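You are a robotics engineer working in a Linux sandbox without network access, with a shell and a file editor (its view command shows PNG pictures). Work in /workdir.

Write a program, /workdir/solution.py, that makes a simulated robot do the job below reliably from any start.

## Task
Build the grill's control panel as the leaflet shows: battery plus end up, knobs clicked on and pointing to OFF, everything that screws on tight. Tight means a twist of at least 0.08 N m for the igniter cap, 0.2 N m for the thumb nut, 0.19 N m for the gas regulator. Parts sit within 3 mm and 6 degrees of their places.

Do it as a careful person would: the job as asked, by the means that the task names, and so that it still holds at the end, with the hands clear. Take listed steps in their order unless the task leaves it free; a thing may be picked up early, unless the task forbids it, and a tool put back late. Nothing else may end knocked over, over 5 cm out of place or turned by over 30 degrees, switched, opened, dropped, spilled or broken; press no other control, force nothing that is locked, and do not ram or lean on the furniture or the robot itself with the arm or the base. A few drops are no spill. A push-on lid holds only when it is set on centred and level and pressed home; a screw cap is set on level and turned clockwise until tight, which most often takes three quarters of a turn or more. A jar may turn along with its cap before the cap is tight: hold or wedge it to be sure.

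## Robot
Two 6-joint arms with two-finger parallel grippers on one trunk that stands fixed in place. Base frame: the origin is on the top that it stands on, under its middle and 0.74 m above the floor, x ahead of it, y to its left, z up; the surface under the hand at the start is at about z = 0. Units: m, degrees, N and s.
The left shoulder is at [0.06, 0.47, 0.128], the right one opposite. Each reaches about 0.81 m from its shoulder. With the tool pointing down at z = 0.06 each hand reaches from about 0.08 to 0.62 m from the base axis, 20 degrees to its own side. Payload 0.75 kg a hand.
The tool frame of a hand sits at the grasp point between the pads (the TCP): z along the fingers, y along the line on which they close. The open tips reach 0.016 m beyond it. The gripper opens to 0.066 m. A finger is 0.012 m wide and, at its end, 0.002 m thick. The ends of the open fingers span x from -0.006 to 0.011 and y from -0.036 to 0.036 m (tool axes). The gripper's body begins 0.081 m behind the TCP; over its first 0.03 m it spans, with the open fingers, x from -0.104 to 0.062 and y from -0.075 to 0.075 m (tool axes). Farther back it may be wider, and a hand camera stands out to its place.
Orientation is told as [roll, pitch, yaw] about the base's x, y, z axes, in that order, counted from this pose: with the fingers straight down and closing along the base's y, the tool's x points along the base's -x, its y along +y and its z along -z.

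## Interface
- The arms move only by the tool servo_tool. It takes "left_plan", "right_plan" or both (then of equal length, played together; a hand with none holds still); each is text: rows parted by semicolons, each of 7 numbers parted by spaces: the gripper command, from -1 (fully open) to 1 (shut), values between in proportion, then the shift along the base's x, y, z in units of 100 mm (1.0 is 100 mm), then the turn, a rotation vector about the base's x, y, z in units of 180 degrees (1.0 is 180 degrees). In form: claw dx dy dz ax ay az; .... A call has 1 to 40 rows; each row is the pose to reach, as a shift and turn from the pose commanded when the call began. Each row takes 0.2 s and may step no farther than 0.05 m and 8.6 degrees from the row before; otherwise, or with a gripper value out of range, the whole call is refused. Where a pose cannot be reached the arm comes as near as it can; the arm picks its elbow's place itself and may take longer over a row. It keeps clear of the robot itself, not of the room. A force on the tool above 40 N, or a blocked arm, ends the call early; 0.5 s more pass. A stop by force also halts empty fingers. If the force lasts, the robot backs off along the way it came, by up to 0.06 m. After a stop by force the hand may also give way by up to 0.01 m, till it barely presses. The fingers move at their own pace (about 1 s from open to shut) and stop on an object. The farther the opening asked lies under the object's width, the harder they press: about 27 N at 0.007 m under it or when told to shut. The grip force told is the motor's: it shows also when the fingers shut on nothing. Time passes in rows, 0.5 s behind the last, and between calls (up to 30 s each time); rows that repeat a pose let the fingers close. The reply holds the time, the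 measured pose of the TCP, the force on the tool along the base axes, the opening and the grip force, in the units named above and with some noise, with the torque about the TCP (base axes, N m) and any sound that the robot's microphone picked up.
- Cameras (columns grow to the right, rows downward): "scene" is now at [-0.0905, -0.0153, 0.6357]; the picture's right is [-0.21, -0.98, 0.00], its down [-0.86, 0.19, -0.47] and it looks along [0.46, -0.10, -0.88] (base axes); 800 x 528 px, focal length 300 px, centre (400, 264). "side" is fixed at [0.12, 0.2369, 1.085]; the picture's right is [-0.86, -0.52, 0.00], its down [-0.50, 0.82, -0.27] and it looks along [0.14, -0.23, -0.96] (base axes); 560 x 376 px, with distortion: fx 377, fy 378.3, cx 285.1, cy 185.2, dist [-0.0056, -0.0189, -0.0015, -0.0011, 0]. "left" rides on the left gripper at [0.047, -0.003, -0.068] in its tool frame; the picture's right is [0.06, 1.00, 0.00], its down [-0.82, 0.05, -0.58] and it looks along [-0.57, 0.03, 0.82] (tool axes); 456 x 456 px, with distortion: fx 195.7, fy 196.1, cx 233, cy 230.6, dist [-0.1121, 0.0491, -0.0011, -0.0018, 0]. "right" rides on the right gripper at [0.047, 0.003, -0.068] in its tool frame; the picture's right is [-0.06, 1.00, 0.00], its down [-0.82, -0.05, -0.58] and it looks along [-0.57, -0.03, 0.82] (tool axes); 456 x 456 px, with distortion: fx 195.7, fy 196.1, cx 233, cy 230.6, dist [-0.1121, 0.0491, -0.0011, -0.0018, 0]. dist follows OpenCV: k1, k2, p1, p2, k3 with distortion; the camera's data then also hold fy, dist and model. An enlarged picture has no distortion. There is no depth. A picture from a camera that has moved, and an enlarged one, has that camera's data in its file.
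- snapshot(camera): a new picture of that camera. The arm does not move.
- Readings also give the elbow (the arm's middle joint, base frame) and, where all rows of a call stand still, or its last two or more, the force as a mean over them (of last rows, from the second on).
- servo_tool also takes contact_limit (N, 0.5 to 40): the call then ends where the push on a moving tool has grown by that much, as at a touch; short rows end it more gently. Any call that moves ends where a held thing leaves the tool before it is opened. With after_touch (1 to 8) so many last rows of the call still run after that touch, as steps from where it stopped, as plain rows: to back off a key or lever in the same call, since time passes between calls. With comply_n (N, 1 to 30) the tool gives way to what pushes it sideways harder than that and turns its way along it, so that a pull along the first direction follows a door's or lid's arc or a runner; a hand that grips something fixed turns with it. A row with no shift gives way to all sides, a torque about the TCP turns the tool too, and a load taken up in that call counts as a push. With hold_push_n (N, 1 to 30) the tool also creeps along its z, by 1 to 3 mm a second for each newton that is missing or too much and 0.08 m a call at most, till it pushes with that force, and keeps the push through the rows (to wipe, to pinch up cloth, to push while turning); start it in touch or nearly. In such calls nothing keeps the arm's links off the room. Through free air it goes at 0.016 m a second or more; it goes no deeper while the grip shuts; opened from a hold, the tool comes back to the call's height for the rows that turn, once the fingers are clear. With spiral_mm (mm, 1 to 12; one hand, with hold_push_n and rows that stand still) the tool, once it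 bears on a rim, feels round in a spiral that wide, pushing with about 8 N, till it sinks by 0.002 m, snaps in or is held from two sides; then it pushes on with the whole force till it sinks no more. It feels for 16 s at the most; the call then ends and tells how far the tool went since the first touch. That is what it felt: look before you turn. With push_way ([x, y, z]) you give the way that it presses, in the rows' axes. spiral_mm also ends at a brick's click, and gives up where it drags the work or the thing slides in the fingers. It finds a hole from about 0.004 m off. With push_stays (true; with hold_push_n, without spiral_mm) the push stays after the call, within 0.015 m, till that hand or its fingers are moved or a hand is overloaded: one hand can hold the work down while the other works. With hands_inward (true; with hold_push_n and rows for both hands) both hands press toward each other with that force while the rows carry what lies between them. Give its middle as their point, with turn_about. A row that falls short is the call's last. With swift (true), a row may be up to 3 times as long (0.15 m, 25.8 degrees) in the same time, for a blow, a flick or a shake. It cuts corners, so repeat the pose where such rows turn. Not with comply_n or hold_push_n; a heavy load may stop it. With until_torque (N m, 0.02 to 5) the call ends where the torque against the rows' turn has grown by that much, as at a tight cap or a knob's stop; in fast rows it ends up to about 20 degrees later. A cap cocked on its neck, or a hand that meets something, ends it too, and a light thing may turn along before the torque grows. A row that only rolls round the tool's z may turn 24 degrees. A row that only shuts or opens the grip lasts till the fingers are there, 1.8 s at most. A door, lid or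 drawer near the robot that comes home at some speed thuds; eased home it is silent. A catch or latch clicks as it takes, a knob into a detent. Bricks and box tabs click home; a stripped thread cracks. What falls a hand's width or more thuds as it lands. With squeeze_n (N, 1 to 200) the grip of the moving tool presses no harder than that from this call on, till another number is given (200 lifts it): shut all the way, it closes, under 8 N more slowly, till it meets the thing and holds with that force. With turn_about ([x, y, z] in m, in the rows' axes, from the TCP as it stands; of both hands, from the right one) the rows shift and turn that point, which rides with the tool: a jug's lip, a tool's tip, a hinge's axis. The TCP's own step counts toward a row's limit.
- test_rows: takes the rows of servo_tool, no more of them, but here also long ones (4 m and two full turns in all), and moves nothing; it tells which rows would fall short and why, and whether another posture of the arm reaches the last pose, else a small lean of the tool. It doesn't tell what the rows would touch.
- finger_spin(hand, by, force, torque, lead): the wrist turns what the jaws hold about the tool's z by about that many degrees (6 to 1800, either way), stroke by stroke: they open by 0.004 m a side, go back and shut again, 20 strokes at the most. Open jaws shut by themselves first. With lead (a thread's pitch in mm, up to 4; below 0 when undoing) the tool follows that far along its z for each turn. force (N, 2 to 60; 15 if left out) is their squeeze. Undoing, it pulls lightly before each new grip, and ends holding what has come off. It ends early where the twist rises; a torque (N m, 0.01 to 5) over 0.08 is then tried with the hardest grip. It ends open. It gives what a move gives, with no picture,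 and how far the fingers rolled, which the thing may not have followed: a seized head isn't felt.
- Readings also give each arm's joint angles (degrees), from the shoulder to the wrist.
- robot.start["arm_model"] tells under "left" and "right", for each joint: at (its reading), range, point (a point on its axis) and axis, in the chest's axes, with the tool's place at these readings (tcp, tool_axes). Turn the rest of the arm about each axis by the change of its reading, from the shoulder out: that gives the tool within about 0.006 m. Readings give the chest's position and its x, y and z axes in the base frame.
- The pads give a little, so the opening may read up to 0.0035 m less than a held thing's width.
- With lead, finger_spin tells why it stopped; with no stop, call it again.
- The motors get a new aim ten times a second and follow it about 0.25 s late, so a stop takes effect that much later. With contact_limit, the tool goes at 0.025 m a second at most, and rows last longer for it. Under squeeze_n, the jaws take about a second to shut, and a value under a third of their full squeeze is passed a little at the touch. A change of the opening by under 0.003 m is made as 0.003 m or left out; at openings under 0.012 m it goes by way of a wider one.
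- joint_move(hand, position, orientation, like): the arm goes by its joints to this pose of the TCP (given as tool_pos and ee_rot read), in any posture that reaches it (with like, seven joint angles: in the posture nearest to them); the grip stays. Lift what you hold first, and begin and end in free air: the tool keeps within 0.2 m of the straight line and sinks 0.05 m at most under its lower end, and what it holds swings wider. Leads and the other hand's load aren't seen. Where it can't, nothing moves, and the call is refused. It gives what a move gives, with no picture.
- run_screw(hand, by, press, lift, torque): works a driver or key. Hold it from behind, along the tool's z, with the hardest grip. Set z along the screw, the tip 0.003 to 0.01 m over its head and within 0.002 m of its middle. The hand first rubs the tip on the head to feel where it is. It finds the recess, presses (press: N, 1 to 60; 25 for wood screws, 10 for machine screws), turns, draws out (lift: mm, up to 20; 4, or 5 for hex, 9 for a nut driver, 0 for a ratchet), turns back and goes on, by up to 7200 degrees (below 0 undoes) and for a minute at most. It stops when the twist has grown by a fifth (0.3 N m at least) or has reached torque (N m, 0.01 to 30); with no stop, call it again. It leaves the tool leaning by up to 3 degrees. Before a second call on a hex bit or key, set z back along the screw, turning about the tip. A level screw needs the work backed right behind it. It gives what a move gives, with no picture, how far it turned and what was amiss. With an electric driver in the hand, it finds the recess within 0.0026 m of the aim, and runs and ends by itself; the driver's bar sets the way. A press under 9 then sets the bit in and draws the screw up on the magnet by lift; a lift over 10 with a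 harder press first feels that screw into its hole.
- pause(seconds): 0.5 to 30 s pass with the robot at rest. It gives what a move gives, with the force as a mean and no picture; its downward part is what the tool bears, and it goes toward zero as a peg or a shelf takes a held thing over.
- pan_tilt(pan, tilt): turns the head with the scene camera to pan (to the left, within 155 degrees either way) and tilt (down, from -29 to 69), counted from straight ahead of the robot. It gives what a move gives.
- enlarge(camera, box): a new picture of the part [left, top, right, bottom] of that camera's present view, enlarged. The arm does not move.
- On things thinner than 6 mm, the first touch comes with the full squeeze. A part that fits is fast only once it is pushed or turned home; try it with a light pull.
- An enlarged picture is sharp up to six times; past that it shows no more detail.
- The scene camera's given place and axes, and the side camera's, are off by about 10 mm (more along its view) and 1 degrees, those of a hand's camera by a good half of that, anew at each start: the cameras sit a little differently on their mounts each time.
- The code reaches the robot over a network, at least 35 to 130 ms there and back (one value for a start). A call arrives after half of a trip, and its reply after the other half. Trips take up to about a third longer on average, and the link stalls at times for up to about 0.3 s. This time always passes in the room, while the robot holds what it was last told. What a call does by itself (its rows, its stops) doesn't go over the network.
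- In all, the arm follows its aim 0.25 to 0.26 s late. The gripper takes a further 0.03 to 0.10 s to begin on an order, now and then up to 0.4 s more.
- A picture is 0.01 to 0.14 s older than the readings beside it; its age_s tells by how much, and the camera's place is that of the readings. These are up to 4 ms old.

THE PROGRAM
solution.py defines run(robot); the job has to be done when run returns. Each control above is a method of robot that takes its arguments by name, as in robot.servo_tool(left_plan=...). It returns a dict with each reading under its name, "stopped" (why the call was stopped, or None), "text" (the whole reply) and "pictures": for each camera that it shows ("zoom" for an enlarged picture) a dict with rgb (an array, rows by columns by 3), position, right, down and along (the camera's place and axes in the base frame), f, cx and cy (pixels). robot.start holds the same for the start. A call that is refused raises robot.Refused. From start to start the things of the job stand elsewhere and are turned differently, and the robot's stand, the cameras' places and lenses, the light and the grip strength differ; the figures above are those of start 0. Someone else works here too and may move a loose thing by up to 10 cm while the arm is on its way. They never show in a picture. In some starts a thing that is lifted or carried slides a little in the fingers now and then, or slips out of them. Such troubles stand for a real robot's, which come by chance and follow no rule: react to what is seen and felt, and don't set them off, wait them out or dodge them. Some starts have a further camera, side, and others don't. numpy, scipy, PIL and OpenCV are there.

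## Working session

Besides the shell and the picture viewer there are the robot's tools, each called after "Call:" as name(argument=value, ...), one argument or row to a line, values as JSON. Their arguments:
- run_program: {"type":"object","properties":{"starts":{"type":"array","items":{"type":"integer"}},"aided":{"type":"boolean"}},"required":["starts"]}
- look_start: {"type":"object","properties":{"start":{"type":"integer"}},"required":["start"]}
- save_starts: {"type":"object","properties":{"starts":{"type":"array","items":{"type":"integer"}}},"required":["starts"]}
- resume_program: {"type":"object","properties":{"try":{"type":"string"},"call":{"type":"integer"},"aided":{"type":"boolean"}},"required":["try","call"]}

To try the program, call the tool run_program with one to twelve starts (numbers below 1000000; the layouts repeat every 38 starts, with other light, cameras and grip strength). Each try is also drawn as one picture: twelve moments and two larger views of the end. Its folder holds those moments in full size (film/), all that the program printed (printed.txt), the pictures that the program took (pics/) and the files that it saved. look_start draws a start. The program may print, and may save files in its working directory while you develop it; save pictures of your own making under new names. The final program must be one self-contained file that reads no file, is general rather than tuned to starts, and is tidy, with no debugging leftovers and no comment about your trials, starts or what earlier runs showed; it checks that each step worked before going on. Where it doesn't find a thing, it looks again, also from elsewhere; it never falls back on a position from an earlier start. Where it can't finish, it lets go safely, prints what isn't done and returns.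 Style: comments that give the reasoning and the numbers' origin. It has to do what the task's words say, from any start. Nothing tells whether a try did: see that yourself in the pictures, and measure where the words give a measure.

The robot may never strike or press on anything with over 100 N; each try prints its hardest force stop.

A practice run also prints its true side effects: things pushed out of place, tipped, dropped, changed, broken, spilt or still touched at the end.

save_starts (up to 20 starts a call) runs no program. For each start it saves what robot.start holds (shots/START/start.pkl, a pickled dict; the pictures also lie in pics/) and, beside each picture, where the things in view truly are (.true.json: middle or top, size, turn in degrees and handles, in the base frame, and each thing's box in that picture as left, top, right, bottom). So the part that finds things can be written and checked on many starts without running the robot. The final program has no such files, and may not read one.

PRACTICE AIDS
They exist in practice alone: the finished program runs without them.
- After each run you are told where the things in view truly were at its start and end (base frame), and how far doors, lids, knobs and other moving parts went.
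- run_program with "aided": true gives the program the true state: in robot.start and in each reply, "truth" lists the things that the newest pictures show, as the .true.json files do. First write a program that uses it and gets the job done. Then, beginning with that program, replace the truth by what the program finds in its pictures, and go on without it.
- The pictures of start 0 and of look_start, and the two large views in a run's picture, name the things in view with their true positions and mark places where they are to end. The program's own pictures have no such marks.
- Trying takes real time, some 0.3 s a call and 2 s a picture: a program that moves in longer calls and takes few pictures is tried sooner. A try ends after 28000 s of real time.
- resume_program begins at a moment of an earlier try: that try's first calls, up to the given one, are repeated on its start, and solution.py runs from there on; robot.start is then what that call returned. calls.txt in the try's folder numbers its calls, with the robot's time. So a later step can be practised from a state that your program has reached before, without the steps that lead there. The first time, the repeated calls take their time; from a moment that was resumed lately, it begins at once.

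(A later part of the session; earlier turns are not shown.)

```bash
cd /workdir && cat src/p5_survey.py src/p6_plan.py
```

```text
# ---------------------------------------------------------------------------------------------
# Finding the loose things
# ---------------------------------------------------------------------------------------------

TABLE = corners((-30, 640), (-640, 640), [0])       # as much of the top as the arms can reach

# The ranges of View.tint for each paint, counted from the table's tint, as measured on the parts.
PAINTS = {"brass": ((0.3, 0.1, -9), (9, 9, 9)), "red": ((0.15, -9, -9), (9, -0.2, 9)),
          "blue": ((-9, -0.25, -9), (-0.38, 0.02, 0)), "green": ((-0.6, 0.07, -9), (0.2, 9, -0.2)),
          "black": ((-0.45, -0.13, -9), (0.15, 0.07, -0.5)), "white": ((-0.5, -0.17, -0.25), (-0.1, 0.05, 9)),
          "steel": ((-0.5, -0.13, -0.9), (0.15, 0.06, 9)), "wood": ((0.2, -0.06, -1.3), (1.0, 0.17, 9))}


def paint_match(view, shape, T, wood, others=()):
    """How well the colours in the picture agree with the shape's (0 to 1); each paint counts alike."""
    points, normals = shape.faces[:, :3], shape.faces[:, 3:]
    index = np.flatnonzero((unit(carry(inv(T), view.camera[:3, 3]) - points) * normals).sum(1) > 0.3)
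    index = index[view.unhidden(shape, T, points[index], others)]
    u, v = np.round(view.project(carry(T, points[index]))).astype(int).T
    tint, paint = view.tint[v, u] - wood, np.array(shape.paint)[index]
    shares = [in_paint(tint[paint == name], name).mean() for name in PAINTS if (paint == name).sum() >= 4]
    return float(np.mean(shares)) if shares else 0.0


def in_paint(tint, name):
    low, high = PAINTS[name]
    return ((tint > low) & (tint < high)).all(-1)


def table_mask(view):
    u, v = np.meshgrid(*map(np.arange, view.size))
    ground = view.at_height(np.dstack([u, v]), 0)
    ahead = (ground - view.camera[:3, 3]) @ view.camera[:3, 2] > 0
    return ahead & ((ground > TABLE.min(0)) & (ground < TABLE.max(0)))[..., :2].all(-1)


def blobs(view, wood, covered, least, keen):
    """Patches of the table, largest first, that are not wood and that nothing known covers."""
    tint = (view.tint - wood) * keen
    odd = ((np.abs(tint[..., 0]) > 0.15) | (np.abs(tint[..., 1]) > 0.09) | (tint[..., 2] < -0.85)) & ~covered
    scale = view.f / length(view.at_height(view.size / 2, 0) - view.camera[:3, 3])
    # The gaps between the planks are under 3 mm wide.
    odd = cv2.morphologyEx(odd.astype(np.uint8), cv2.MORPH_OPEN, np.ones((int(3 * scale) + 2,) * 2))
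    count, labels, stats, _ = cv2.connectedComponentsWithStats(odd)
    order = 1 + np.argsort(-stats[1:, cv2.CC_STAT_AREA])
    return [labels == k for k in order if stats[k, cv2.CC_STAT_AREA] > least * scale ** 2]


def likeness(view, blob, shape, found, wood, others):
    """How well a fit explains a blob, from 0 to 1: by its edges, its colours and its extent."""
    covers = (view.silhouette(shape, found.T, 1.5) & blob).sum() / blob.sum()
    return found.support * paint_match(view, shape, found.T, wood, others) * covers ** 0.3


def identify(view, blob, wood, others):
    """The upright thing that best explains a blob, with its likeness."""
    pixels = np.argwhere(blob)[:, ::-1]
    ground = view.at_height(pixels, 10)
    axis = np.linalg.eigh(np.cov(ground[:, :2].T))[1][:, 1]
    long = np.ptp(ground[:, :2] @ axis) > 170
    results = []
    for kind in [PANEL] if long else [each for each in LEAFLET_ORDER + [STAND] if each is not PANEL]:
        at = view.at_height(pixels.mean(0), kind.height / 2) * (1, 1, 0)
        if long:
            turns = [np.degrees(np.arctan2(axis[1], axis[0])) + np.arange(-6, 7, 2) + end for end in (0, 180)]
        else:
            turns = np.array_split(np.arange(0, kind.period or 1, 15), max(1, kind.period // 90))
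        for yaws in turns:
            found = locate(kind.shape, [pose(at, Z * yaw) for yaw in yaws], view, 12 + kind.radius / 3,
                           (10, 10, 1.5, 0.7, 0.7, 10), others, tries=1)
            results.append((likeness(view, blob, kind.shape, found, wood, others), Thing(kind, found.T)))
    return max(results, key=lambda each: each[0])


def merit(view, shape, found, wood, others):
    """Compares fits in one picture: each edge found speaks for a pose, each one missed against it.
    Left alone, the parts lie flat, on their sides or (the knob) at 120 degrees."""
    natural = min(abs(tilt_of(found.T) - tilt) for tilt in (0, 90, 120, 180)) < 6
    return ((2 * found.support - 1) * np.sqrt(found.count * paint_match(view, shape, found.T, wood, others))
            * (1 if natural else 0.75))


def recognise(kind, at, view, reach, wood, others, tilts=range(0, 181, 15)):
    """The best fit of a part whose middle is within reach of a point, however it lies on the table."""
    fits = []
    for tilt in tilts:
        flat = tilt % 180 == 0
        guesses = [pose(at * (1, 1, 0), Z * yaw) @ kind.lying(euler("YZ", (tilt, spin)))
                   for spin in range(0, 1 if flat else kind.period or 1, 45)
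                   for yaw in range(0, kind.period or 1 if flat else 360, 15)]
        found = sorted((search(kind.shape, T, view, reach) for T in guesses), key=lambda each: -each[0])
        give = 0.7 if flat else 4
        fits += [fit(kind.shape, T, [view], (10, 10, 1.5, give, give, 10), others, (22, 15, 10, 7, 5, 3, 2))
                 for _, T in found[:6 if tilt % 30 == 0 else 3]]
    fits = sorted(fits, key=lambda each: -each.support)[:15]
    return max(fits, key=lambda each: merit(view, kind.shape, each, wood, others))


class Survey:
    """Takes stock of the table: each patch that nothing known explains is looked at closely."""

    def __init__(self, bench):
        self.bench = bench

    def missing(self):
        """The kinds of which fewer are known than the leaflet asks for."""
        known = [thing.kind for thing in self.bench.loose + self.bench.mounted]
        return [kind for kind in LEAFLET_ORDER if known.count(kind) < len(kind.seats)]

    def covered(self, view):
        """Pixels that are off the table or show something known."""
        shapes = self.bench.scenery() + [(arm.body(), pose()) for arm in self.bench.arms]
        return ~table_mask(view) | np.any([view.silhouette(shape, T, 5) for shape, T in shapes], axis=0)

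    def wood(self, view):
        """The table's tint in a picture."""
        bare = ~self.covered(view)
        return np.median(view.tint[bare if bare.mean() > 0.02 else ~bare], axis=0)

    def others(self, but=None):
        return [arm.fingers() for arm in self.bench.arms] + [(shape, T, 1) for shape, T in self.bench.scenery(but)]

    def admit(self, thing):
        new = all(length(thing.middle - other.middle) > 12 for other in self.bench.loose)
        self.bench.loose += [thing] * new
        return new

    def scan(self, look, view, wood, least, keen=1):
        """Takes in what stands upright in a picture; returns a close picture and a blob of each other patch."""
        done, riddles = np.zeros(view.rgb.shape[:2], bool), []
        for _ in range(25):
            left = blobs(view, wood, self.covered(view) | done, least, keen)
            if not left:
                break
            ground = view.at_height(np.argwhere(left[0])[:, ::-1], 10)
            close = look(corners(*zip(ground.min(0) - 35, ground.max(0) + 35)))
            u, v = np.clip(close.project(ground), 0, close.size - 1).astype(int).T
            found = blobs(close, wood, self.covered(close), 40, keen)
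            blob = max(found, key=lambda each: each[v, u].sum(), default=None)
            if blob is not None and blob[v, u].any():
                # Parts that stand reach a likeness of 0.65 and more, fallen ones 0.45 at most.
                score, thing = identify(close, blob, wood, self.others())
                if score < (0.6 if thing.kind.waist else 0.42):
                    riddles.append((close, blob))
                elif self.admit(thing) and (view.silhouette(thing.kind.shape, thing.T, 5) & left[0]).any():
                    continue
            done |= left[0]
        return riddles

    def solve(self, riddles, wood, tried):
        """Tries each missing part, lying any way, on the few thickest patches that have its colours.
        The thin ones are shadows along the edges of known things."""
        answers = []
        for kind in [each for each in self.missing() if each.waist]:
            patches = []
            for view, blob in riddles:
                painted = np.any([in_paint(view.tint - wood, name) for name in set(kind.shape.paint)], axis=0) & blob
                if painted.sum() > 0.25 * blob.sum():
                    at = view.at_height(np.argwhere(painted)[:, ::-1].mean(0), 10)
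                    pixel = length(at - view.camera[:3, 3]) / view.f
                    patches.append((pixel * cv2.distanceTransform(blob.astype(np.uint8), cv2.DIST_L2, 3).max(), at, view, blob))
            for _, at, view, blob in sorted(patches, key=lambda each: -each[0])[:6]:
                if all(other is not kind or length(at - there) > 6 for other, there in tried):
                    tried.append((kind, at))
                    found = recognise(kind, at, view, 20, wood, self.others())
                    answers.append((likeness(view, blob, kind.shape, found, wood, self.others()), Thing(kind, found.T)))
        for score, thing in sorted(answers, key=lambda each: -each[0]):
            if score > 0.45 and thing.kind in self.missing():
                self.admit(thing)

    def comb(self, look, views, wood):
        """Goes through pictures: again while parts are missing, since one may have run into another's
        patch, and then with keener eyes, since grey steel differs little from pale wood."""
        tried = []
        for keen in (1, 1, 1.7, 1.7):
            known = len(self.bench.loose)
            self.solve([riddle for view in views for riddle in self.scan(look, view, wood, 70, keen)], wood, tried)
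            if not self.missing() or keen > 1 and len(self.bench.loose) == known:
                break

    def run(self):
        """Looks over the whole table with the head's camera. Only parts that lie on the work are kept."""
        bench, head = self.bench, self.bench.head
        bench.loose = [thing for thing in bench.loose if thing.raised]
        wide = head.look(TABLE * (1, 0.8, 1))
        wood = self.wood(wide)
        # The panel is taken from the wide picture, where it lies whole; small things need closer ones.
        self.scan(head.look, wide, wood, 6000)
        tiles = itertools.product((-640, -320, 0, 320), (-30, 305))
        self.comb(head.look, [head.look(corners((x, x + 335), (y, y + 320), (0, 30)), 0) for y, x in tiles], wood)


# ---------------------------------------------------------------------------------------------
# Planning: which hand, which grip, and by which way
# ---------------------------------------------------------------------------------------------

TRAVEL_HEIGHT = 115.0       # the finished work is under 100 mm high
RELAY = 60.0                # a grip that costs more is weighed against setting the part down between
TILTS = range(-45, 46, 5)
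PAD, TIPS = (3, 0, 11), [(-2, 0, 16), (8, 0, 16)]       # the middle and the end of the pads, in the tool's frame

# The part is taken at pose start and brought to pose end, which is its seat if the plan is final.
Plan = collections.namedtuple("Plan", "cost grip start end final")
NO_PLAN = Plan(np.inf, None, None, None, False)


def cheapest(plans):
    return min(plans, key=lambda plan: plan.cost, default=NO_PLAN)


class Grip:
    """How a hand takes a part. G: the tool's pose in the part's frame; clear: the rise that takes the fingers off it."""

    def __init__(self, arm, G, width, clear, cost, spare=20):
        self.arm, self.G, self.width, self.clear, self.cost = arm, G, width, clear, cost
        self.opening = min(width + spare, OPEN)


def standing_grip(arm, kind, tilt, yaw, width, tip, cost=0):
    turn = hand_pose((0, 0, 0), yaw, tilt)
    # The middle of the pads lies off the roll axis; a part that is to spin belongs on the axis.
    pad = carry(turn, (1, 0, 11) if kind.torque and not tilt else PAD)
    G = shifted(turn, (-pad[0], -pad[1], tip - carry(turn, TIPS)[:, 2].min()))
    return Grip(arm, G, width, kind.height - tip + 8, cost + tilt ** 2 / 40)


def clearance(cloud, T, shapes):
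    """How near the shapes, given in the frame T, come to the cloud's points."""
    least = 30.0
    for shape in shapes:
        box = carry(T, shape.bounds(least))
        near = np.all([(axis > low) & (axis < high) for axis, low, high in zip(cloud.T, box.min(0), box.max(0))], 0)
        if near.any():
            least = min(least, shape.distance(carry(inv(T), cloud[near])).min())
    return least


def lowest_point(T, shapes):
    return min(carry(T, np.vstack(shape.hulls))[:, 2].min() for shape in shapes)


def over_table(T, opening):
    """The room under the hand's body, less 5 mm for the arm's faults; none if the fingers would dig in."""
    heights = [carry(T, hull)[:, 2].min() for hull in hand_shape(round(opening)).hulls]
    return min(heights[4:]) - 5 if min(heights[:4]) > -1.5 else 0


def strain(arm, poses, rise):
    """A cost for working near the joints' limits, at the poses and on the way down to them."""
    leeway = np.minimum(arm.leeway(poses), arm.leeway(pose(Z * rise) @ poses))
    room = arm.base_room(poses)
    return np.where((leeway > 2) & (room > -20), 60 / np.maximum(leeway, 2) + np.maximum(0, 12 - room) ** 2 / 15, np.inf)


class Planner:
    def __init__(self, bench):
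        self.bench = bench

    def cloud(self, but=None):
        return np.asfortranarray(np.vstack([carry(T, shape.cloud) for shape, T in self.bench.scenery(but)]))

    def best_turn(self, grip, parts, rise, opening, cloud):
        """Of a part's like poses, the one at which the hand works with most ease: (cost, pose)."""
        tools = parts @ grip.G
        strains = strain(grip.arm, tools, rise)
        hand = hand_shape(round(opening))
        best = np.inf, None
        for k in np.argsort(strains):
            if strains[k] >= best[0]:
                break
            if any(length(gap(tools[k], T) / (15, 15, 200, 3, 3, 3)) < 1 for T in grip.arm.refused):
                continue
            room = min(over_table(tools[k], opening),
                       *(clearance(cloud, shifted(tools[k], Z * up), [hand]) for up in (0, rise)))
            if room > 1 and strains[k] + 40 / room < best[0]:
                best = strains[k] + 40 / room, parts[k]
        return best

    def plan(self, thing, seat):
        """The next move for a part: to its seat if that can be done at once, else to a better place or pose."""
        cloud, tilt = self.cloud(but=thing), tilt_of(thing.T)
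        best = self.mounting(thing, seat, cloud) if tilt < 30 else NO_PLAN
        if tilt > 8 or best.grip is None:
            best = cheapest([best, self.righting(thing, cloud)])
        return best if best.grip else self.righting(thing, cloud, rolls=(-36, -24, -12, 12, 24, 36))

    def mounting(self, thing, seat, cloud):
        kind, starts, ends, plans = thing.kind, {}, {}, []
        grips = [(tilt, standing_grip(arm, kind, tilt, *way))
                 for tilt in TILTS for arm in self.bench.arms for way in kind.grips]
        for tilt, grip in sorted(grips, key=lambda each: each[1].cost):
            if cheapest(plans).cost < min(2 * grip.cost + 8, RELAY):
                break
            start = self.best_turn(grip, thing.T @ kind.turns, grip.clear, grip.opening, cloud)
            end = (np.inf, None) if kind.torque and tilt else self.best_turn(
                grip, self.bench.manifold @ seat @ kind.turns, kind.mouth + 10, grip.width + 10, cloud)
            plans.append(Plan(2 * grip.cost + start[0] + end[0], grip, start[1], end[1], True))
            for options, (cost, T) in ((starts, start), (ends, end)):
                if cost + grip.cost < options.get((grip.arm, tilt), [np.inf])[0]:
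                    options[grip.arm, tilt] = cost + grip.cost, grip, T
        if cheapest(plans).cost > RELAY and starts and ends:
            plans += self.relays(kind, list(starts.values()), list(ends.values()), cloud)
        return cheapest(plan for plan in plans if np.isfinite(plan.cost))

    def free_spots(self, points, cloud):
        """Poses all over the table (spots by turns), and the room that they leave around the given points."""
        floor = np.full((160, 280), 255, np.uint8)      # 5 mm cells
        origin = np.array([-50, -700])
        cells = np.round((cloud[cloud[:, 2] < TRAVEL_HEIGHT, :2] - origin) / 5).astype(int)
        floor[tuple(np.clip(cells, 0, np.array(floor.shape) - 1).T)] = 0
        free = 5 * cv2.distanceTransform(floor, cv2.DIST_L2, 5)
        spots = np.array([pose((x, y, 0)) for x in range(140, 541, 20) for y in range(-420, 421, 20)])
        spots = spots[:, None] @ np.array([pose(turn=Z * yaw) for yaw in ALL_ROUND])
        foot = points[::len(points) // 80 + 1, :2]
        cells = np.round((spots[..., :2, :2] @ foot.T + spots[..., :2, 3:] - origin[:, None]) / 5).astype(int)
        return spots, free[np.clip(cells[..., 0, :], 0, 159), np.clip(cells[..., 1, :], 0, 279)].min(-1)

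    def relays(self, kind, starts, ends, cloud):
        """Plans that set the part down on a free place, from where another grip can mount it."""
        spots, room = self.free_spots(kind.shape.cloud, cloud)
        usable = room > 10
        if not usable.any():
            return []
        choices = []
        for options in (starts, ends):
            costs = np.full((len(options), *usable.shape), np.inf)
            for row, (cost, grip, _) in zip(costs, options):
                row[usable] = cost + grip.cost + strain(grip.arm, spots[usable] @ grip.G, grip.clear)
            choices.append(costs if kind.period else costs.min(2, keepdims=True))
        bound = choices[0].min(0) + choices[1].min(0) + 400 / np.maximum(room if kind.period else room[:, :1], 1)
        plans = []
        for spot, yaw in zip(*np.unravel_index(np.argsort(bound, axis=None)[:40], bound.shape)):
            legs = []
            for options, costs in zip((starts, ends), choices):
                cost, grip, T = options[np.argmin(costs[:, spot, yaw])]
                ease, there = self.best_turn(grip, spots[spot, yaw] @ kind.turns, grip.clear, grip.opening, cloud)
                legs.append((cost + grip.cost + ease, grip, T, there))
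            if np.isfinite(bound[spot, yaw]):
                plans.append(Plan(legs[0][0] + legs[1][0] + 400 / room[spot, yaw], *legs[0][1:], False))
        return plans

    def berth(self, kind, grip, R, cloud):
        """A free place to set a part down, turned like R but for its heading, where the hand can also
        take it again: from above if it settles on its foot, else leaning toward its top. (cost, pose)."""
        T = kind.lying(R)
        spots, room = self.free_spots(carry(T, kind.shape.cloud), cloud)
        spots, room = spots[room > 10], room[room > 10]
        lean, heading = 45 * (tilt_of(T) > kind.steady + 10), np.degrees(np.arctan2(T[1, 2], T[0, 2]))
        again = [hand_pose(Z * 25, heading, lean), hand_pose(Z * 25, heading + 180, -lean)]
        costs = np.min([strain(grip.arm, spots @ tool, 50) for tool in again], axis=0) + 1500 / room
        order = np.argsort(costs + strain(grip.arm, spots @ T @ grip.G, grip.clear))
        options = [(np.inf, None)]
        for k in order[:30]:
            ease, there = self.best_turn(grip, (spots[k] @ T)[None], grip.clear, grip.opening, cloud)
            options.append((costs[k] + ease, there))
        return min(options, key=lambda each: each[0])

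    def waist_grips(self, thing, rolls):
        """Grips square to a part's axis, however it lies: (G, spare opening, cost, lean, the level line to turn it about)."""
        kind, T = thing.kind, thing.T
        width, height = kind.waist
        axis, floor = T[:3, 2], carry(T, kind.skin)[:, 2].min()
        heading = np.degrees(np.arctan2(axis[1], axis[0]))
        headings = ALL_ROUND if abs(axis[2]) > 0.99 else (heading, heading + 180)
        for heading, lean, roll, spare in itertools.product(headings, range(-60, 61, 3), rolls, (20, 9)):
            level = hand_pose((0, 0, 0), heading, lean)
            tool = pose(turn=axis * roll) @ level
            tool = shifted(tool, carry(T, Z * height) - carry(tool, PAD))
            # The pads are 10 mm wide, so they may sit up to 5 mm high to keep off the table.
            opening = min(width + spare, OPEN)
            lift = max(0, floor + 1.5 - carry(tool, np.vstack(hand_shape(round(opening)).hulls[:4]))[:, 2].min())
            if lift < 5 and over_table(shifted(tool, Z * lift), opening) > 1:
                cost = (lean ** 2 + 4 * roll ** 2) / 80 + 25 * (spare < 20)
                yield inv(T) @ shifted(tool, Z * lift), spare, cost, lean, level[:3, 1]

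    def righting(self, thing, cloud, rolls=(0,)):
        """Takes a part by its waist, the hand leaning one way, and sets it down leaning the other way.
        That turns it by up to 90 degrees: onto its foot, or from its head onto its side."""
        kind, T, plans = thing.kind, thing.T, []
        for G, spare, cost, lean, line in self.waist_grips(thing, rolls) if kind.waist else ():
            tilt = np.degrees(np.arctan2(np.cross(Z, T[:3, 2]) @ line, T[2, 2]))
            goals = [(share * kind.steady, 25 * share ** 2) for share in (-1, -0.5, 0, 0.5, 1)]
            goals += [(goal, 100 + 2 * (abs(goal) - 90)) for goal in (-96, -90, 90, 96) if abs(tilt) > 110]
            goals += [(tilt, 400)]      # merely carried to where it is easier to turn
            for goal, extra in goals:
                turn = wrap(goal - tilt)
                R = pose(turn=line * turn) @ T
                if abs(lean + turn) <= 60 and over_table(kind.lying(R) @ G, kind.waist[0] + 10) > 1:
                    grips = [Grip(arm, G, kind.waist[0], max(kind.height, 2 * kind.radius), 0, spare) for arm in self.bench.arms]
                    plans += [Plan(cost + extra + (lean + turn) ** 2 / 80, grip, T, R, False) for grip in grips]
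        taken = []
        for plan in sorted(plans, key=lambda each: each.cost):
            if plan.cost > cheapest(taken).cost + 20:
                break
            ease, _ = self.best_turn(plan.grip, T[None], plan.grip.clear, plan.grip.opening, cloud)
            room = over_table(kind.lying(plan.end) @ plan.grip.G, kind.waist[0] + 10)
            taken.append(plan._replace(cost=plan.cost + ease + 40 / room))
        for plan in sorted(taken, key=lambda each: each.cost)[:8]:
            cost, there = self.berth(kind, plan.grip, plan.end, cloud) if np.isfinite(plan.cost) else (np.inf, None)
            if np.isfinite(cost):
                return plan._replace(cost=plan.cost + cost + RELAY, end=there)
        return NO_PLAN

    def rise(self, arm, T, shapes):
        """Poses from T straight up to the travel height."""
        poses = [T]
        while lowest_point(poses[-1], shapes) < TRAVEL_HEIGHT:
            poses.append(arm.within_reach(shifted(T, Z * 4 * len(poses))))
        return poses

    def route(self, arm, start, goal, load=None, but=None):
        """Joint readings that lead up, over and down to the goal, clear of everything."""
        shapes = [hand_shape(round(arm.width))] + ([load] if load else [])
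        up, down = self.rise(arm, start, shapes), self.rise(arm, goal, shapes)[::-1]
        ends = arm.joints(np.array([up[-1], down[0]]))
        # Where the direct way is not clear, the hand turns over the open middle of its own side.
        inward = np.sign(-arm.shoulder[1])
        middle = [arm.place((45 * inward, 0, 90, 0, 90, roll)) for roll in ends[:, 5]]
        middle = [pose(T[:3, 3] * (1, 1, 0) + 220 * Z, T[:3, :3]) for T in middle]
        cloud, routes = self.cloud(but), []
        for vias in ([], middle[:1], middle[1:], middle):
            stops = [up[-1], *vias, down[0]]
            over = np.vstack([arm.sweep(a, b) for a, b in zip(stops, stops[1:])])
            poses = arm.place(over[::2] + arm.error)
            room = min(min(clearance(cloud, T, shapes), lowest_point(T, shapes) - 80) for T in poses)
            routes.append((room, over))
            if room > 14:
                break
        room, over = max(routes, key=lambda each: each[0])
        if room < 2:
            raise Setback(f"there is no clear way for the {arm.side} arm")
        return np.vstack([arm.readings_for(np.array(up)), over, arm.readings_for(np.array(down))])
```

```bash
cd /workdir && cat dev/h.py dev/build.py dev/lg.sh dev/ed.py dev/st.py dev/refit.py; ls dev | tr '\n' ' '; ls runs | tail -30 | tr '\n' ' '
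```

```text
# dev harness: logs to log.txt, keeps fitted views in views/, prints a short summary
import os,sys,time,pickle,traceback,json
np.set_printoptions(precision=1,suppress=True,linewidth=200)
_log=open('log.txt','w'); os.makedirs('views',exist_ok=True); _S=dict(n=0,calls=0,truth={},job=None,last=None,cmd={},depth=0)
_NAME={'gas valve':'valve','knob bezel':'bezel','burner knob':'knob','thumb nut':'thumb nut','spark igniter':'igniter','igniter battery':'battery','front panel':'panel','igniter cap':'igniter cap','gas regulator':'regulator','gas manifold':'manifold'}
_CFG=json.load(open('/workdir/dev/cfg.json'))
def L(*a):
  if a: print(f"[{_S['calls']}]",*[round(x,2) if isinstance(x,float) else x for x in a],file=_log,flush=True)
def _read(r,s): return pose(1000*np.array(r[s+'_tool_pos']),euler('xyz',r[s+'_ee_rot'])@FINGERS_DOWN)
class _Rob:
    def __init__(s,r,start): s.r=r; s.start=start; s.Refused=r.Refused
    def __getattr__(s,n):
        f=getattr(s.r,n)
        def call(**k):
            _S['calls']+=1; r=f(**k); _S['last']=r
            if r.get('truth'): _S['truth']=r['truth']
            std=('time_s','left_','right_','chest','head','text','pictures','stopped','truth')
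            ex={a:str(b)[:150] for a,b in r.items() if not a.startswith(std) and 'joints allow' not in a}
            if r.get('stopped') or (ex and n not in('enlarge','snapshot') and 'every row is in reach' not in ex) or n=='finger_spin': L('  !',n,{a:b for a,b in k.items() if 'plan' not in a},str(r.get('stopped'))[16:80],ex)
            for sd in ('left','right'):
                if n=='servo_tool' and sd+'_plan' in k:
                    row=np.array(k[sd+'_plan'].split(';')[-1].split(),float)[1:]*np.repeat((100,180),3)
                    c=_S['cmd'][sd]=moved(_S['cmd'].get(sd,_read(s.start,sd)),row)
                    L('   c',sd[0],k[sd+'_plan'].count(';')+1,'at',_read(r,sd)[:3,3],'cmd-read',gap(_read(r,sd),c),'F',np.array(r[sd+'_ft_force']),'w',r[sd+'_width']*1000,'el',r[sd+'_joint angles'][3])
            return r
        return call
def _true(name,near):
    c=[t for t in _S['truth'] if _NAME.get(t['name'])==name]
    if not c: return None
    return min(c,key=lambda t:length(np.array(t['centre'][:2])*1000-near[:2]))
def _rel():
    j=_S['job']; th=j.thing
    if th is None: return ''
    T=th.T if j.hold is None else j.arm.tool@j.hold
    if th in j.bench.mounted: T=j.bench.manifold@T
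    t=_true(th.kind.name,T[:3,3]); m=_true('manifold',T[:3,3])
    if not t: return ''
    M=pose((m['centre'][0]*1000,m['centre'][1]*1000,0),Z*m['yaw']) if m else j.bench.manifold
    return f"TRUE {carry(inv(M),np.array(t['centre'])*1000)} foot {t['foot_top_z'][0]*1000:.0f} yaw {wrap(t['yaw']-yaw_of(M)):.0f} tilt {t['tilt']}"
def _keep(who,shape,guess,view,f,others):
    _S['n']+=1; L(f'   v{_S["n"]} {who} sup',f.support,f.count,'moved',gap(guess,f.T))
    p,t,_=view.outline(shape,f.T,others); px,n=view.across(f.T,p,t) if len(p) else (np.zeros((0,2)),)*2
    ok=np.zeros(0,bool)
    if len(p): off,cl=view.find_edges(px,n,2); ok=(abs(off)<1.6)&(cl>.25)
    j=_S['job']; hand=j.arm and j.arm.tool
    cv2.imwrite(f'views/{_S["n"]}.jpg',view.rgb[...,::-1],[cv2.IMWRITE_JPEG_QUALITY,93])
    pickle.dump(dict(who=who,px=px.astype(np.float32),ok=ok,T=f.T,guess=guess,camera=view.camera,f=view.f,cx=view.centre[0]+.5,cy=view.centre[1]+.5,kind=j.thing and j.thing.kind.name,tool=hand,width=j.arm and j.arm.width,sup=f.support,
        mounted=[(t.kind.name,t.T) for t in j.bench.mounted]),open(f'views/{_S["n"]}.pkl','wb'))
_locate,_fit=locate,fit
_QUIET=('recognise','identify','calibrate','find_camera','<genexpr>','<listcomp>','<lambda>')
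def locate(shape,guesses,view,reach,spread,others=(),**k):
    f=_locate(shape,guesses,view,reach,spread,others,**k); who=sys._getframe(1).f_code.co_name
    if who not in _QUIET: _keep(who,shape,guesses[0],view,f,others)
    return f
def fit(shape,T,views,spread,others=(),*a,**k):
    f=_fit(shape,T,views,spread,others,*a,**k); who=sys._getframe(1).f_code.co_name
    if who not in _QUIET: _keep(who,shape,T,views[0],f,others)
    return f
def _wrap(cls,name,before=None,after=None):
    f=getattr(cls,name)
    def g(s,*a,**k):
        if before: L(*before(s,*a,**k))
        r=f(s,*a,**k)
        if after: L(*(after(s,r,*a,**k) or ()))
        return r
    setattr(cls,name,g)
def _force(j): return np.array(j.arm.reply[j.arm.side+'_ft_force'])
_KINDS={k.name:k for k in LEAFLET_ORDER+[STAND]}
def _save(j):
    b=j.bench; st={k:v for k,v in j.robot.start.items()}
    pickle.dump(dict(start=st,calls=_S['calls'],cmd=_S['cmd'],manifold=b.manifold,leaflet=b.leaflet,loose=[(t.kind.name,t.T) for t in b.loose],mounted=[(t.kind.name,t.T) for t in b.mounted],
      arms=[{k:getattr(a,k) for k in('lag','error','claw','read','width','mount')} for a in b.arms],head=(b.head.told,b.head.mount)),open(f'state{len(b.mounted)}.pkl','wb'))
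    return ('STATE',len(b.mounted),'t',_S['last'].get('time_s'))
def _load(robot,path):
    d=pickle.load(open(path,'rb')); j=_Job(_Rob(robot,d['start'])); b=j.bench; _S.update(calls=d['calls'],cmd=d['cmd'])
    b.manifold,b.leaflet=d['manifold'],d['leaflet']; b.loose=[Thing(_KINDS[n],T) for n,T in d['loose']]; b.mounted=[Thing(_KINDS[n],T) for n,T in d['mounted']]
    for t in b.mounted: b.work=Shape().add(b.work,pose()).add(t.kind.shape,t.T)
    for a,v in zip(b.arms,d['arms']): a.__dict__.update(v)
    b.head.told,b.head.mount=d['head']; j.prepare=lambda:None
    return j
_wrap(Job,'pick',lambda s,t,p:('PICK',t.kind.name,p.grip.arm.side,'final',p.final,'cost',float(p.cost),'w',p.grip.width,p.start[:3,3],'tilt',float(tilt_of(p.start)),'q',p.grip.arm.joints(p.start@p.grip.G)),
      lambda s,r,t,p:(' picked w',s.arm.width,'F',s.arm.squeeze,'hold-nominal',gap(inv(p.grip.G),s.hold)) if r else (' replan',t.T[:3,3],'tilt',float(tilt_of(t.T)),_rel()))
_wrap(Job,'set_down',lambda s,T:('SETDOWN',T[:3,3],'tilt',float(tilt_of(T))),lambda s,r,T:(' set',gap(T,s.thing.T),'tilt',float(tilt_of(s.thing.T)),_rel()))
_wrap(Job,'align',lambda s,seat:(' ALIGN',seat[:3,3],'q',s.arm.joints(s.bench.manifold@seat@inv(s.hold))),lambda s,r,seat:(' aligned',gap(r,s.arm.tool@s.hold),'hold-nominal',gap(inv(s.grip.G),s.hold),_rel()))
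_wrap(Job,'lower',None,lambda s,r,p,*a:(' lowered',float(s.height_over(p)),gap(p,s.arm.tool@s.hold),'F',_force(s)))
_wrap(Arm,'push',None,lambda s,r,f,**k:(' pushed z',s.tool[2,3],'F',_force(_S['job'])))
_wrap(Arm,'roll',None,lambda s,r,to,**k:('  roll',r,s.read[5],'z',s.tool[2,3],'w',s.width,'tq',s.reply[s.side+'_torque'][2],_rel()) if k.get('until_torque') else None)
_wrap(Job,'tighten',None,lambda s,r,p,roll:('  tighten',r,'w',s.arm.width,'walk',gap(p,s.arm.tool)[:2],_rel()))
_wrap(Job,'inspect',None,lambda s,r,seat:(' inspected',gap(seat,r),'misfit',float(s.thing.kind.misfit(seat,r))))
_wrap(Job,'fasten',None,lambda s,r,T:(' MOUNTED',s.thing.kind.name,_rel()))
_wrap(Job,'hover',None,lambda s,r,p,l:('  hover',gap(p,s.arm.tool@s.hold)))
_wrap(Job,'refasten',lambda s:('REFASTEN',))
def _loud(name):
    f=getattr(Job,name)
    def g(s,*a,**k):
        try: return f(s,*a,**k)
        except Setback: raise
        except Exception: L('CRASH',traceback.format_exc()); print('CRASH',traceback.format_exc().splitlines()[-1][:200]); raise
    setattr(Job,name,g)
for _n in('fill','prepare','recover'): _loud(_n)
_wrap(Job,'fill',None,lambda s,r,*a:_save(s))
_wrap(Job,'prepare',None,lambda s,r,*a:_save(s))
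_wrap(Job,'seek',lambda s,k:('SEEK',k.name))
_wrap(Job,'recover',lambda s:('RECOVER',))
_wrap(Survey,'run',None,lambda s,r:('SURVEY',[(t.kind.name,*t.T[:2,3].round().astype(int).tolist(),round(tilt_of(t.T))) for t in s.bench.loose],'MISSING',[k.name for k in s.missing()]))
_wrap(Survey,'solve',None,lambda s,r,riddles,wood,tried:(' riddles',[v.at_height(np.argwhere(b)[:,::-1].mean(0),10)[:2].round().tolist() for v,b in riddles],'missing',[k.name for k in s.missing()]) if riddles else None)
_init=Setback.__init__
def _sb(s,m): _init(s,m); L('SETBACK',m,_rel() if _S['job'] else ''); print('!',_S['calls'],m)
Setback.__init__=_sb
def _slide(j):
    t=_true(j.thing.kind.name,(j.arm.tool@j.hold)[:3,3])
    return (carry(inv(j.arm.tool),np.array(t['centre'])*1000)-carry(j.hold,j.thing.kind.shape.bounds().mean(0)),t['tilt']) if t else ''
_wrap(Job,'sight_held',None,lambda s,r:('   held',r,gap(inv(s.grip.G),s.hold),'w',s.arm.width,'true-est',*_slide(s)))
_run,_Job=run,Job
def run(robot):
    global Job
    resumed=robot.start.get('time_s')!=0
    j=_S['job']=_load(robot,_CFG['resume']) if resumed else _Job(_Rob(robot,robot.start)); t0=time.process_time(); w0=time.time()
    Job=lambda r:j
    try:
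        if resumed and _CFG.get('resurvey'): j.survey.run()
        if _CFG.get('steps'): del STEPS[_CFG['steps']:]
        _run(j.robot)
    except Exception: L(traceback.format_exc()); print(traceback.format_exc().splitlines()[-1])
    print('mounted',len(j.bench.mounted),'cpu',round(time.process_time()-t0),'wall',round(time.time()-w0))
# usage: build.py [experiment.py]  -> solution.py
import sys,glob
src=''.join(open(f).read() for f in sorted(glob.glob('/workdir/src/p*.py')))
for f in sys.argv[1:]: src+='\n\n'+open(f).read()
open('/workdir/solution.py','w').write(src); compile(src,'solution.py','exec'); print(len(src.splitlines()),'lines')
#!/bin/bash
# lg.sh RUNPREFIX [from] [to] : the log without the single fits
awk -v a=${2:-0} -v b=${3:-99999} '{n=substr($1,2)+0} /^\[/{on=(n>=a&&n<=b)} on' /workdir/runs/$1*/log.txt | grep -Ev "${V:- v[0-9]+ | c [lr] }" | grep -v SURVEY | sed 's/  */ /g' | cut -c1-${W:-330}
def sub(path,a,b,n=1):
    path='/workdir/src/'+path if '/' not in path else path
    s=open(path).read(); assert s.count(a)>=1,(path,a); open(path,'w').write(s.replace(a,b,n))
def between(path,a,b,new):
    path='/workdir/src/'+path if '/' not in path else path
    s=open(path).read(); i=s.index(a); j=s.index(b,i) if b else len(s); open(path,'w').write(s[:i]+new+s[j:])
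# load a saved state offline
exec(open('/workdir/dev/refit.py').read())
KINDS={k.name:k for k in LEAFLET_ORDER+[STAND]}
def load(path):
    d=pickle.load(open('/workdir/runs/'+path,'rb'))
    class R: start=d['start']
    j=Job(R); b=j.bench
    b.manifold,b.leaflet=d['manifold'],d['leaflet']; b.loose=[Thing(KINDS[n],T) for n,T in d['loose']]; b.mounted=[Thing(KINDS[n],T) for n,T in d['mounted']]
    for t in b.mounted: b.work=Shape().add(b.work,pose()).add(t.kind.shape,t.T)
    for a,v in zip(b.arms,d['arms']): a.__dict__.update(v)
    b.head.told,b.head.mount=d['head']
    return j
# refit the two-decimal literals of a shape function in src/p2_things.py
exec(open('/workdir/dev/vt.py').read())
SRC='/workdir/src/p2_things.py'; NUM=re.compile(r'(?<![\w.])\d+\.\d\d+(?![\d])')
def source(name):
    t=open(SRC).read(); i=t.index(f'def {name}_shape'); j=t.find('\n\n\n',i); return t[i:j if j>0 else None]
def maker(name):
    t=source(name); P={k:float(k) for k in NUM.findall(t)}; ns=dict(globals())
    exec(NUM.sub(lambda m:f"P['{m[0]}']",t).replace('_shape()','_shape(P)'),ns)
    return ns[name+'_shape'],P
def write(name,P):
    t=source(name); new={}
    for k,v in P.items():
        s=f'{abs(v):.2f}'
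        while s in new.values(): v=abs(v)+.01; s=f'{v:.2f}'
        new[k]=s
    a=open(SRC).read(); open(SRC,'w').write(a.replace(t,NUM.sub(lambda m:new[m[0]],t)))
class Fake:
    def __init__(s,st): s.start=pickle.load(open(f'/workdir/shots/{st}/start.pkl','rb'))
def logged(run,n):
    run=glob.glob(f'/workdir/runs/{run}*')[0]; d=pickle.load(open(f'{run}/views/{n}.pkl','rb'))
    v=View(dict(rgb=cv2.imread(f'{run}/views/{n}.jpg')[...,::-1],f=d['f'],cx=d['cx'],cy=d['cy']),d['camera'])
    return v,d
P.pkl P_bezel.pkl P_cap.pkl P_knob.pkl P_nut.pkl P_regulator.pkl Q_battery.pkl Q_bezel.pkl Q_cap.pkl Q_igniter.pkl Q_knob.pkl Q_nut.pkl Q_regulator.pkl Q_valve.pkl __pycache__ allparts.py build.py cal.pkl cfg.json e1.py e2.py e3.py e4.py e5.py e_base.py e_base2.py e_cal.py e_fric.py e_lag.py e_map.py e_mess.py e_nut.py e_piv.py e_survey.py e_wr.py ed.py fallen.pkl fing.pkl geo_cal.py geo_cal2.py geo_fing.py geo_fing2.py geo_man.py geo_man2.py geo_parts.py geo_roll.py h.py ins.py lay.py lg.sh lib0.py m0.png m12.png m16.png m4.png m8.png man.pkl mont.py o0.txt o1.txt p.out p2_backup.py p2_backup2.py p2_backup3.py parts.pkl plot.py rec0.pkl rec1.pkl refit.py roll.pkl showd.py src_ctx5 st.py sv.py t1.py t10.py t11.py t12.py t13.py t14.py t15.py t16.py t17.py t18.py t19.py t2.py t20.py t21.py t21b.py t21c.py t22.py t23.py t24.py t25.py t26.py t27.py t28.py t29.py t3.py t30.py t31.py t32.py t33.py t34.py t35.py t36.py t37.py t4.py t40.py t41.py t42.py t43.py t44.py t45.py t46.py t47.py t48.py t49.py t5.py t6.py t7.py t8.py t9.py v.png v2.png vt.py zoomfits.pkl 031_start0 032_start0 033_start0 034_start1 034_start2 034_start3 034_start4 034_start5 034_start6 034_start7 034_start8 035_start10 035_start11 035_start13 035_start14 035_start17 035_start9 036_start9 037_start10 037_start11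 037_start12 037_start2 037_start4 037_start6 037_start8 037_start9 038_start0 038_start3 039_start0 039_start3 
```

```bash
cd /workdir && cat dev/t49.py; grep -n "ALIGN" runs/037_start12/log.txt | head -20 | cut -c1-150
```

```text
import sys,glob,re,numpy as np,collections
num=lambda s:np.array(re.findall(r'-?\d+\.?\d*',s),float)
mouth={'valve':13,'ignit':10,'panel':16,'thumb':12,'bezel':30,'knob ':16,'batte':41,'regul':13,'cap':9.5}
rows=[]
for f in sorted(sum([glob.glob(f'/workdir/runs/{a}*/log.txt') for a in sys.argv[1:]],[])):
    L=[l for l in open(f).read().splitlines() if '  ! ' not in l and not re.search(r' v\d+ ',l)]
    for i,l in enumerate(L):
        if 'PICK' in l: kind=l.split('PICK ')[1][:5]; kind='cap' if 'igniter cap' in l else kind
        if ' hover ' in l and 'aligned' in L[i+1]:
            g=num(l.split('hover')[1]); k=i-1; zs=[]
            while '  c ' in L[k]: zs.insert(0,num(L[k].split(' at ')[1])[2]); el=float(L[k].split()[-1]); k-=1
            rows.append((el,kind,np.round(np.array(zs)-zs[-1]+g[2]-mouth[kind]-3,1),round(np.hypot(*g[:2]),1)))
for r in sorted(rows,key=lambda r:r[0]): print(*r)
43:[101]  ALIGN [-57.   0.  20.] q [-55.8  27.6  84.9   0.   67.6 -60.9]
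90:[131]  ALIGN [ 5.  0. 20.] q [-59.5  38.4  65.9   0.2  75.6  25.1]
184:[238]  ALIGN [ 5.  0. 20.] q [-60.9  37.1  68.5   4.8  72.8 -67.8]
250:[312]  ALIGN [ 5.  0. 20.] q [-59.1  38.1  66.4   0.3  75.2 -64.5]
318:[414]  ALIGN [ 5.  0. 20.] q [-59.1  38.3  66.3  -0.2  75.4 -64.1]
390:[518]  ALIGN [ 5.  0. 20.] q [-59.1  38.4  66.2  -0.3  75.5 -64.3]
454:[616]  ALIGN [ 5.  0. 20.] q [-59.   38.3  66.    0.1  75.5 -64.2]
533:[720]  ALIGN [ 5.  0. 20.] q [-59.   38.2  66.1  -0.1  75.5 -64.3]
```

```bash
cd /workdir && V=" v[0-9]+ " W=170 dev/lg.sh 037_start12 101 150; python3 dev/t49.py 037 | awk 'NR%4==0' | head -40
```

```text
[101] held True [ 0.1 0.1 -1.1 0.1 -0. -0. ] w 23.2 true-est [-2.1 3.1 1.9] 0
[101] picked w 23.2 F 28.9 hold-nominal [ 0.1 0.1 -1.1 0.1 -0. -0. ]
[101] ALIGN [-57. 0. 20.] q [-55.8 27.6 84.9 0. 67.6 -60.9]
[102] c l 16 at [360.5 88.2 135.4] cmd-read [ 0.7 -0.8 -6.2 0.7 0.3 -0.1] F [ 1. -1. 2.4] w 23.2 el 68.6
[103] held True [-0. 0. -1. 0.2 -0. -0.1] w 23.2 true-est [-0.2 1.6 1.5] 1
[105] c l 8 at [326.1 89.1 72.7] cmd-read [ 0.5 -2.4 -6.9 0.8 0.3 -0. ] F [ 1.1 -1.1 2. ] w 23.2 el 83.2
[106] held True [ 0. -0.1 -1. 0.3 -0. -0.2] w 23.2 true-est [0.4 0.7 1.9] 0
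[107] c l 5 at [325.8 89.2 65.9] cmd-read [-0.3 -4.2 -6.5 0.7 0.4 -0.3] F [ 0.7 -0.7 2. ] w 23.2 el 83.7
[108] c l 8 at [325.1 85.4 65.5] cmd-read [-0.6 -2.2 -5.6 0.5 0.5 -0.1] F [-0.7 1.5 1.4] w 23.2 el 82.9
[109] c l 8 at [323.8 87.1 64. ] cmd-read [ 1.6 -1.1 -3.2 0.4 0.4 0.2] F [ 1.6 -2.7 0.9] w 23.2 el 83.6
[110] c l 9 at [324.9 87.8 67.3] cmd-read [ 1.9 -1.3 -4.1 0.5 0.4 0.2] F [ 1.5 -2.5 1. ] w 23.2 el 83.4
[110] hover [-0.3 0.1 16.9 -0.1 0. 0.2]
[110] aligned [-0.3 0.1 16.9 -0.1 0. 0.2] hold-nominal [ 0. -0.1 -1. 0.3 -0. -0.2] TRUE [-57.5 8.1 67. ] foot 36 yaw 0 tilt 0
[111] c l 6 at [325.5 87.5 56.3] cmd-read [ 1.6 -1.2 -5.2 0.6 0.4 -0.2] F [-0.5 1. 2. ] w 23.2 el 84.4
[112] c l 5 at [325.4 88.2 51.5] cmd-read [ 1.8 -1.9 -9.3 0.5 0.5 0. ] F [-1.1 1. 9.2] w 23.2 el 84.9
[113] c l 4 at [325.4 88.1 51.5] cmd-read [ 1.7 -1.9 -9.3 0.6 0.5 -0. ] F [-2.3 5. 6.1] w 23.2 el 84.9
[113] lowered 1.13 [ 0.3 0.4 1.1 -0.1 -0.1 -0. ] F [-2.3 5. 6.1]
[114] c l 2 at [325.3 88.2 51.6] cmd-read [ 1.9 -1.6 -4.3 0.4 0.3 -0. ] F [-4.3 5.9 0.6] w 23.2 el 84.9
[115] c l 1 at [324.7 88.7 51.7] cmd-read [ 2.5 -2.1 -4.4 0.2 0.2 -0. ] F [-0.3 2. -0.6] w 33.1 el 84.8
[116] c l 7 at [324.8 87.8 103.6] cmd-read [ 3.2 -2.9 11. -1.1 -0.9 -0.1] F [ 0.4 -0.6 -4.4] w 33.1 el 79.3
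[118] inspected [-0.5 -0.3 1.4 0.2 -0.1 -0.9] misfit 0.95
[118] MOUNTED valve TRUE [-57.5 8.1 51. ] foot 20 yaw 0 tilt 0
[118] STATE 1 t None
[120] PICK valve left final True cost 21.81 w 21.5 [140.2 320. 0.4] tilt 0.35 q [-61.8 -21.7 152.6 0. 48.7 -8.2]
[121] c l 1 at [324.4 87.9 104.6] cmd-read [ 3.6 -3. 10. -1.2 -1. -0.1] F [ 0.6 -2.8 0.5] w 41.0 el 79.2
[122] c l 11 at [137.7 320.6 97.2] cmd-read [ 2.7 -1.7 -10.2 1.1 -0.5 -0.3] F [1.1 0.8 3.2] w 41.0 el 144.8
[124] c l 2 at [141.6 321.3 86.7] cmd-read [ 2.7 -1.2 -10.6 1.2 -0.8 0.1] F [ 0.3 -0.5 2.5] w 41.0 el 145.7
[125] c l 6 at [143.3 321.4 36.5] cmd-read [ 0.2 -0.8 -10. 1.1 -0.7 0.1] F [-0.5 0. 3.8] w 41.0 el 151.7
[127] c l 2 at [140.1 321.6 32.6] cmd-read [ 1.1 -0.4 -10.6 0.9 -0.7 0. ] F [-0.2 0.3 4.2] w 41.0 el 152.3
[128] c l 2 at [141.7 322.6 31.4] cmd-read [ 1.7 -0.3 -9.9 0.9 -0.7 0.1] F [ 0.8 -0.6 2.9] w 41.0 el 152.6
[129] c l 1 at [141.9 323.2 31.1] cmd-read [ 1.5 -0.9 -9.6 0.9 -0.7 0.1] F [ 0.1 -4. 2.7] w 21.3 el 152.7
[130] c l 4 at [141. 323.8 40.1] cmd-read [ 3.9 -5.1 -4.6 -0.2 -1.2 0.1] F [ 0.9 -0.2 -6.5] w 21.3 el 151.6
[131] held True [-0.9 0.1 -0.7 0.2 -0. 0.1] w 21.3 true-est [-0.1 -3.5 0.6] 0
[131] picked w 21.3 F 28.6 hold-nominal [-0.9 0.1 -0.7 0.2 -0. 0.1]
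[131] ALIGN [ 5. 0. 20.] q [-59.5 38.4 65.9 0.2 75.6 25.1]
[132] c l 14 at [335. -8.6 145. ] cmd-read [-0.5 -3.3 -1.1 -0.7 -1.9 -0.1] F [-4.5 6.8 -1.8] w 21.3 el 35.2
[133] held True [-0.8 0. -1. 0.3 -0.1 0. ] w 21.3 true-est [ 1.4 -0.3 1.2] 1
[135] c l 8 at [329.5 19.8 64.3] cmd-read [ 1. -1.6 -7.9 0.4 -1.5 0.1] F [-3.1 4.2 4.9] w 21.3 el 62.5
[136] held True [-0.7 -0.1 -1.1 0.3 -0.2 0.1] w 21.3 true-est [ 0.9 -0.5 1.6] 0
[137] c l 9 at [328.9 23.1 61. ] cmd-read [ 1.8 -2.3 -0.1 -0.2 -1.8 -0. ] F [ 2.2 -3.9 1.2] w 21.3 el 64.0
[138] c l 10 at [328.6 24.3 61.7] cmd-read [ 2.7 -3.9 4.5 -0.7 -2. -0.2] F [-0.9 2. -3.3] w 21.3 el 64.2
[139] c l 10 at [329.2 21.1 71. ] cmd-read [ 2.4 -2.7 -0.2 -0.5 -1.8 0.3] F [-1.3 2.9 0.1] w 21.3 el 63.1
[140] c l 6 at [330.1 22.3 67.2] cmd-read [ 2.4 -1.9 -3.8 0. -1.4 -0. ] F [ 2.1 -1.1 1.9] w 21.3 el 63.8
[140] hover [ 0.7 -0.5 17. -0.2 -0.3 0.5]
[140] aligned [ 0.7 -0.5 17. -0.2 -0.3 0.5] hold-nominal [-0.7 -0.1 -1.1 0.3 -0.2 0.1] TRUE [ 6.8 7.3 67. ] foot 36 yaw 0 tilt 0
[141] c l 6 at [329.4 22.2 61.6] cmd-read [ 2. -1.9 -10.1 0.2 -1.4 -0.1] F [ 0.9 -1.2 14.5] w 21.3 el 64.4
[141] lowered 11.33 [-0.2 -0.6 11.3 -0.2 0.1 -0.1] F [ 0.9 -1.2 14.5]
[142] c l 8 at [329.5 22.3 69. ] cmd-read [ 2.9 -4.4 10.5 -1.4 -2.6 0.1] F [-0.6 1.6 -4.1] w 21.3 el 62.9
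[143] c l 4 at [330.4 22.9 62.8] cmd-read [ 1.3 -3.5 10.6 -1.2 -2.2 -0.2] F [ 6.8 -10.7 -1.5] w 21.3 el 64.2
[144] c l 2 at [330.4 23. 62.9] cmd-read [ 1.3 -3.6 10.5 -1.2 -2.2 -0.3] F [ 5.4 -8.1 -2.1] w 21.3 el 64.2
[145] ! servo_tool {'hold_push_n': 10, 'push_way': [-0.135, 0.229, -0.964], 'spiral_mm': 3} {'the left tool went since the first touch': '[0.0009, 0.0004, -0.0002]'}
[145] c l 5 at [329.5 25.5 51.3] cmd-read [ 2.2 -6.1 22.1 2.4 -1. 2. ] F [-4.4 -3.5 5. ] w 21.3 el 71.4
[145] pushed z 52.4 F [-4.4 -3.5 5. ]
[146] c l 5 at [330.2 24.4 50.8] cmd-read [ 2. -7.2 12.8 2.6 -0.9 1.8] F [-8.5 1.7 15.4] w 21.3 el 65.2
[146] lowered 0.54 [-0. 1.1 0.5 0.4 0.1 0.1] F [-8.5 1.7 15.4]
[147] c l 2 at [330.2 24.5 50.8] cmd-read [ 0.8 -4.7 14.4 3. -0.5 1.7] F [-6.8 -0.3 14.3] w 21.3 el 65.0
[148] c l 1 at [334.9 29.3 47.1] cmd-read [-3.9 -9.5 18.1 2.1 -0.7 1.1] F [-3.8 -2.1 11.6] w 31.9 el 64.9
[149] c l 7 at [346.3 45.1 86.7] cmd-read [-15. -26.7 48.1 -1.9 -2. -0.8] F [ 1.7 -2.7 -4.5] w 31.2 el 60.0
40.2 knob  [-3.8] 0.4
42.7 ignit [-1.8 -2.9] 0.7
44.3 valve [-2.4  2.1 -1.1  1.8] 0.5
45.7 bezel [-0.5  0.6] 0.3
49.0 bezel [-0.7] 0.2
53.4 batte [-7.8] 0.5
55.1 batte [-0.3  3.7 -1.4] 0.1
58.7 cap [-1.7  1.6  3.  -1.6] 0.7
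61.9 thumb [-0.9] 0.5
64.1 thumb [ 1.6  3.3  0.8 -4.3  0.1] 0.9
67.4 batte [-1.] 0.4
74.7 thumb [-3.2] 0.5
77.0 thumb [-0.4 -0.2] 0.7
79.4 valve [ 0.7 -0.8] 0.4
82.9 knob  [0.7 1.1] 0.4
84.4 valve [-1.2 -0.4  1.4 -3.   1.  -0.1] 1.1
87.1 valve [ 0.2 -0.3 -0.8 -1.2  1.2] 0.9
90.8 panel [-0.2 -1.5 -0.2  0.3 -1.7  2.7] 3.0
92.8 panel [ 0.9 -0.2  0.9  0.1 -1.3 -0.7] 1.3
96.1 thumb [-0.  -0.3 -1.6] 0.8
98.5 batte [1.1 3.6 3.5 2.8 2.5] 1.1
99.1 valve [-1.4  0.4 -3.5] 0.6
99.7 batte [-0.4  0.3] 0.7
103.7 cap [ 0.6 -0.2] 0.4
104.9 knob  [ 0.9 -0.1] 0.6
107.0 knob  [-0.2  0.  -0.7  0.4] 0.2
108.4 thumb [-0.5  0.5 -1.3  0.1 -0.4] 0.8
110.4 valve [ 1.  -0.4 -0.6  0.7  0.8 -0.4] 0.6
113.4 valve [ 9.  -2.4  0.3  0.3  0. ] 1.1
125.2 regul [-0.3 -0.7  0.3] 0.4
```

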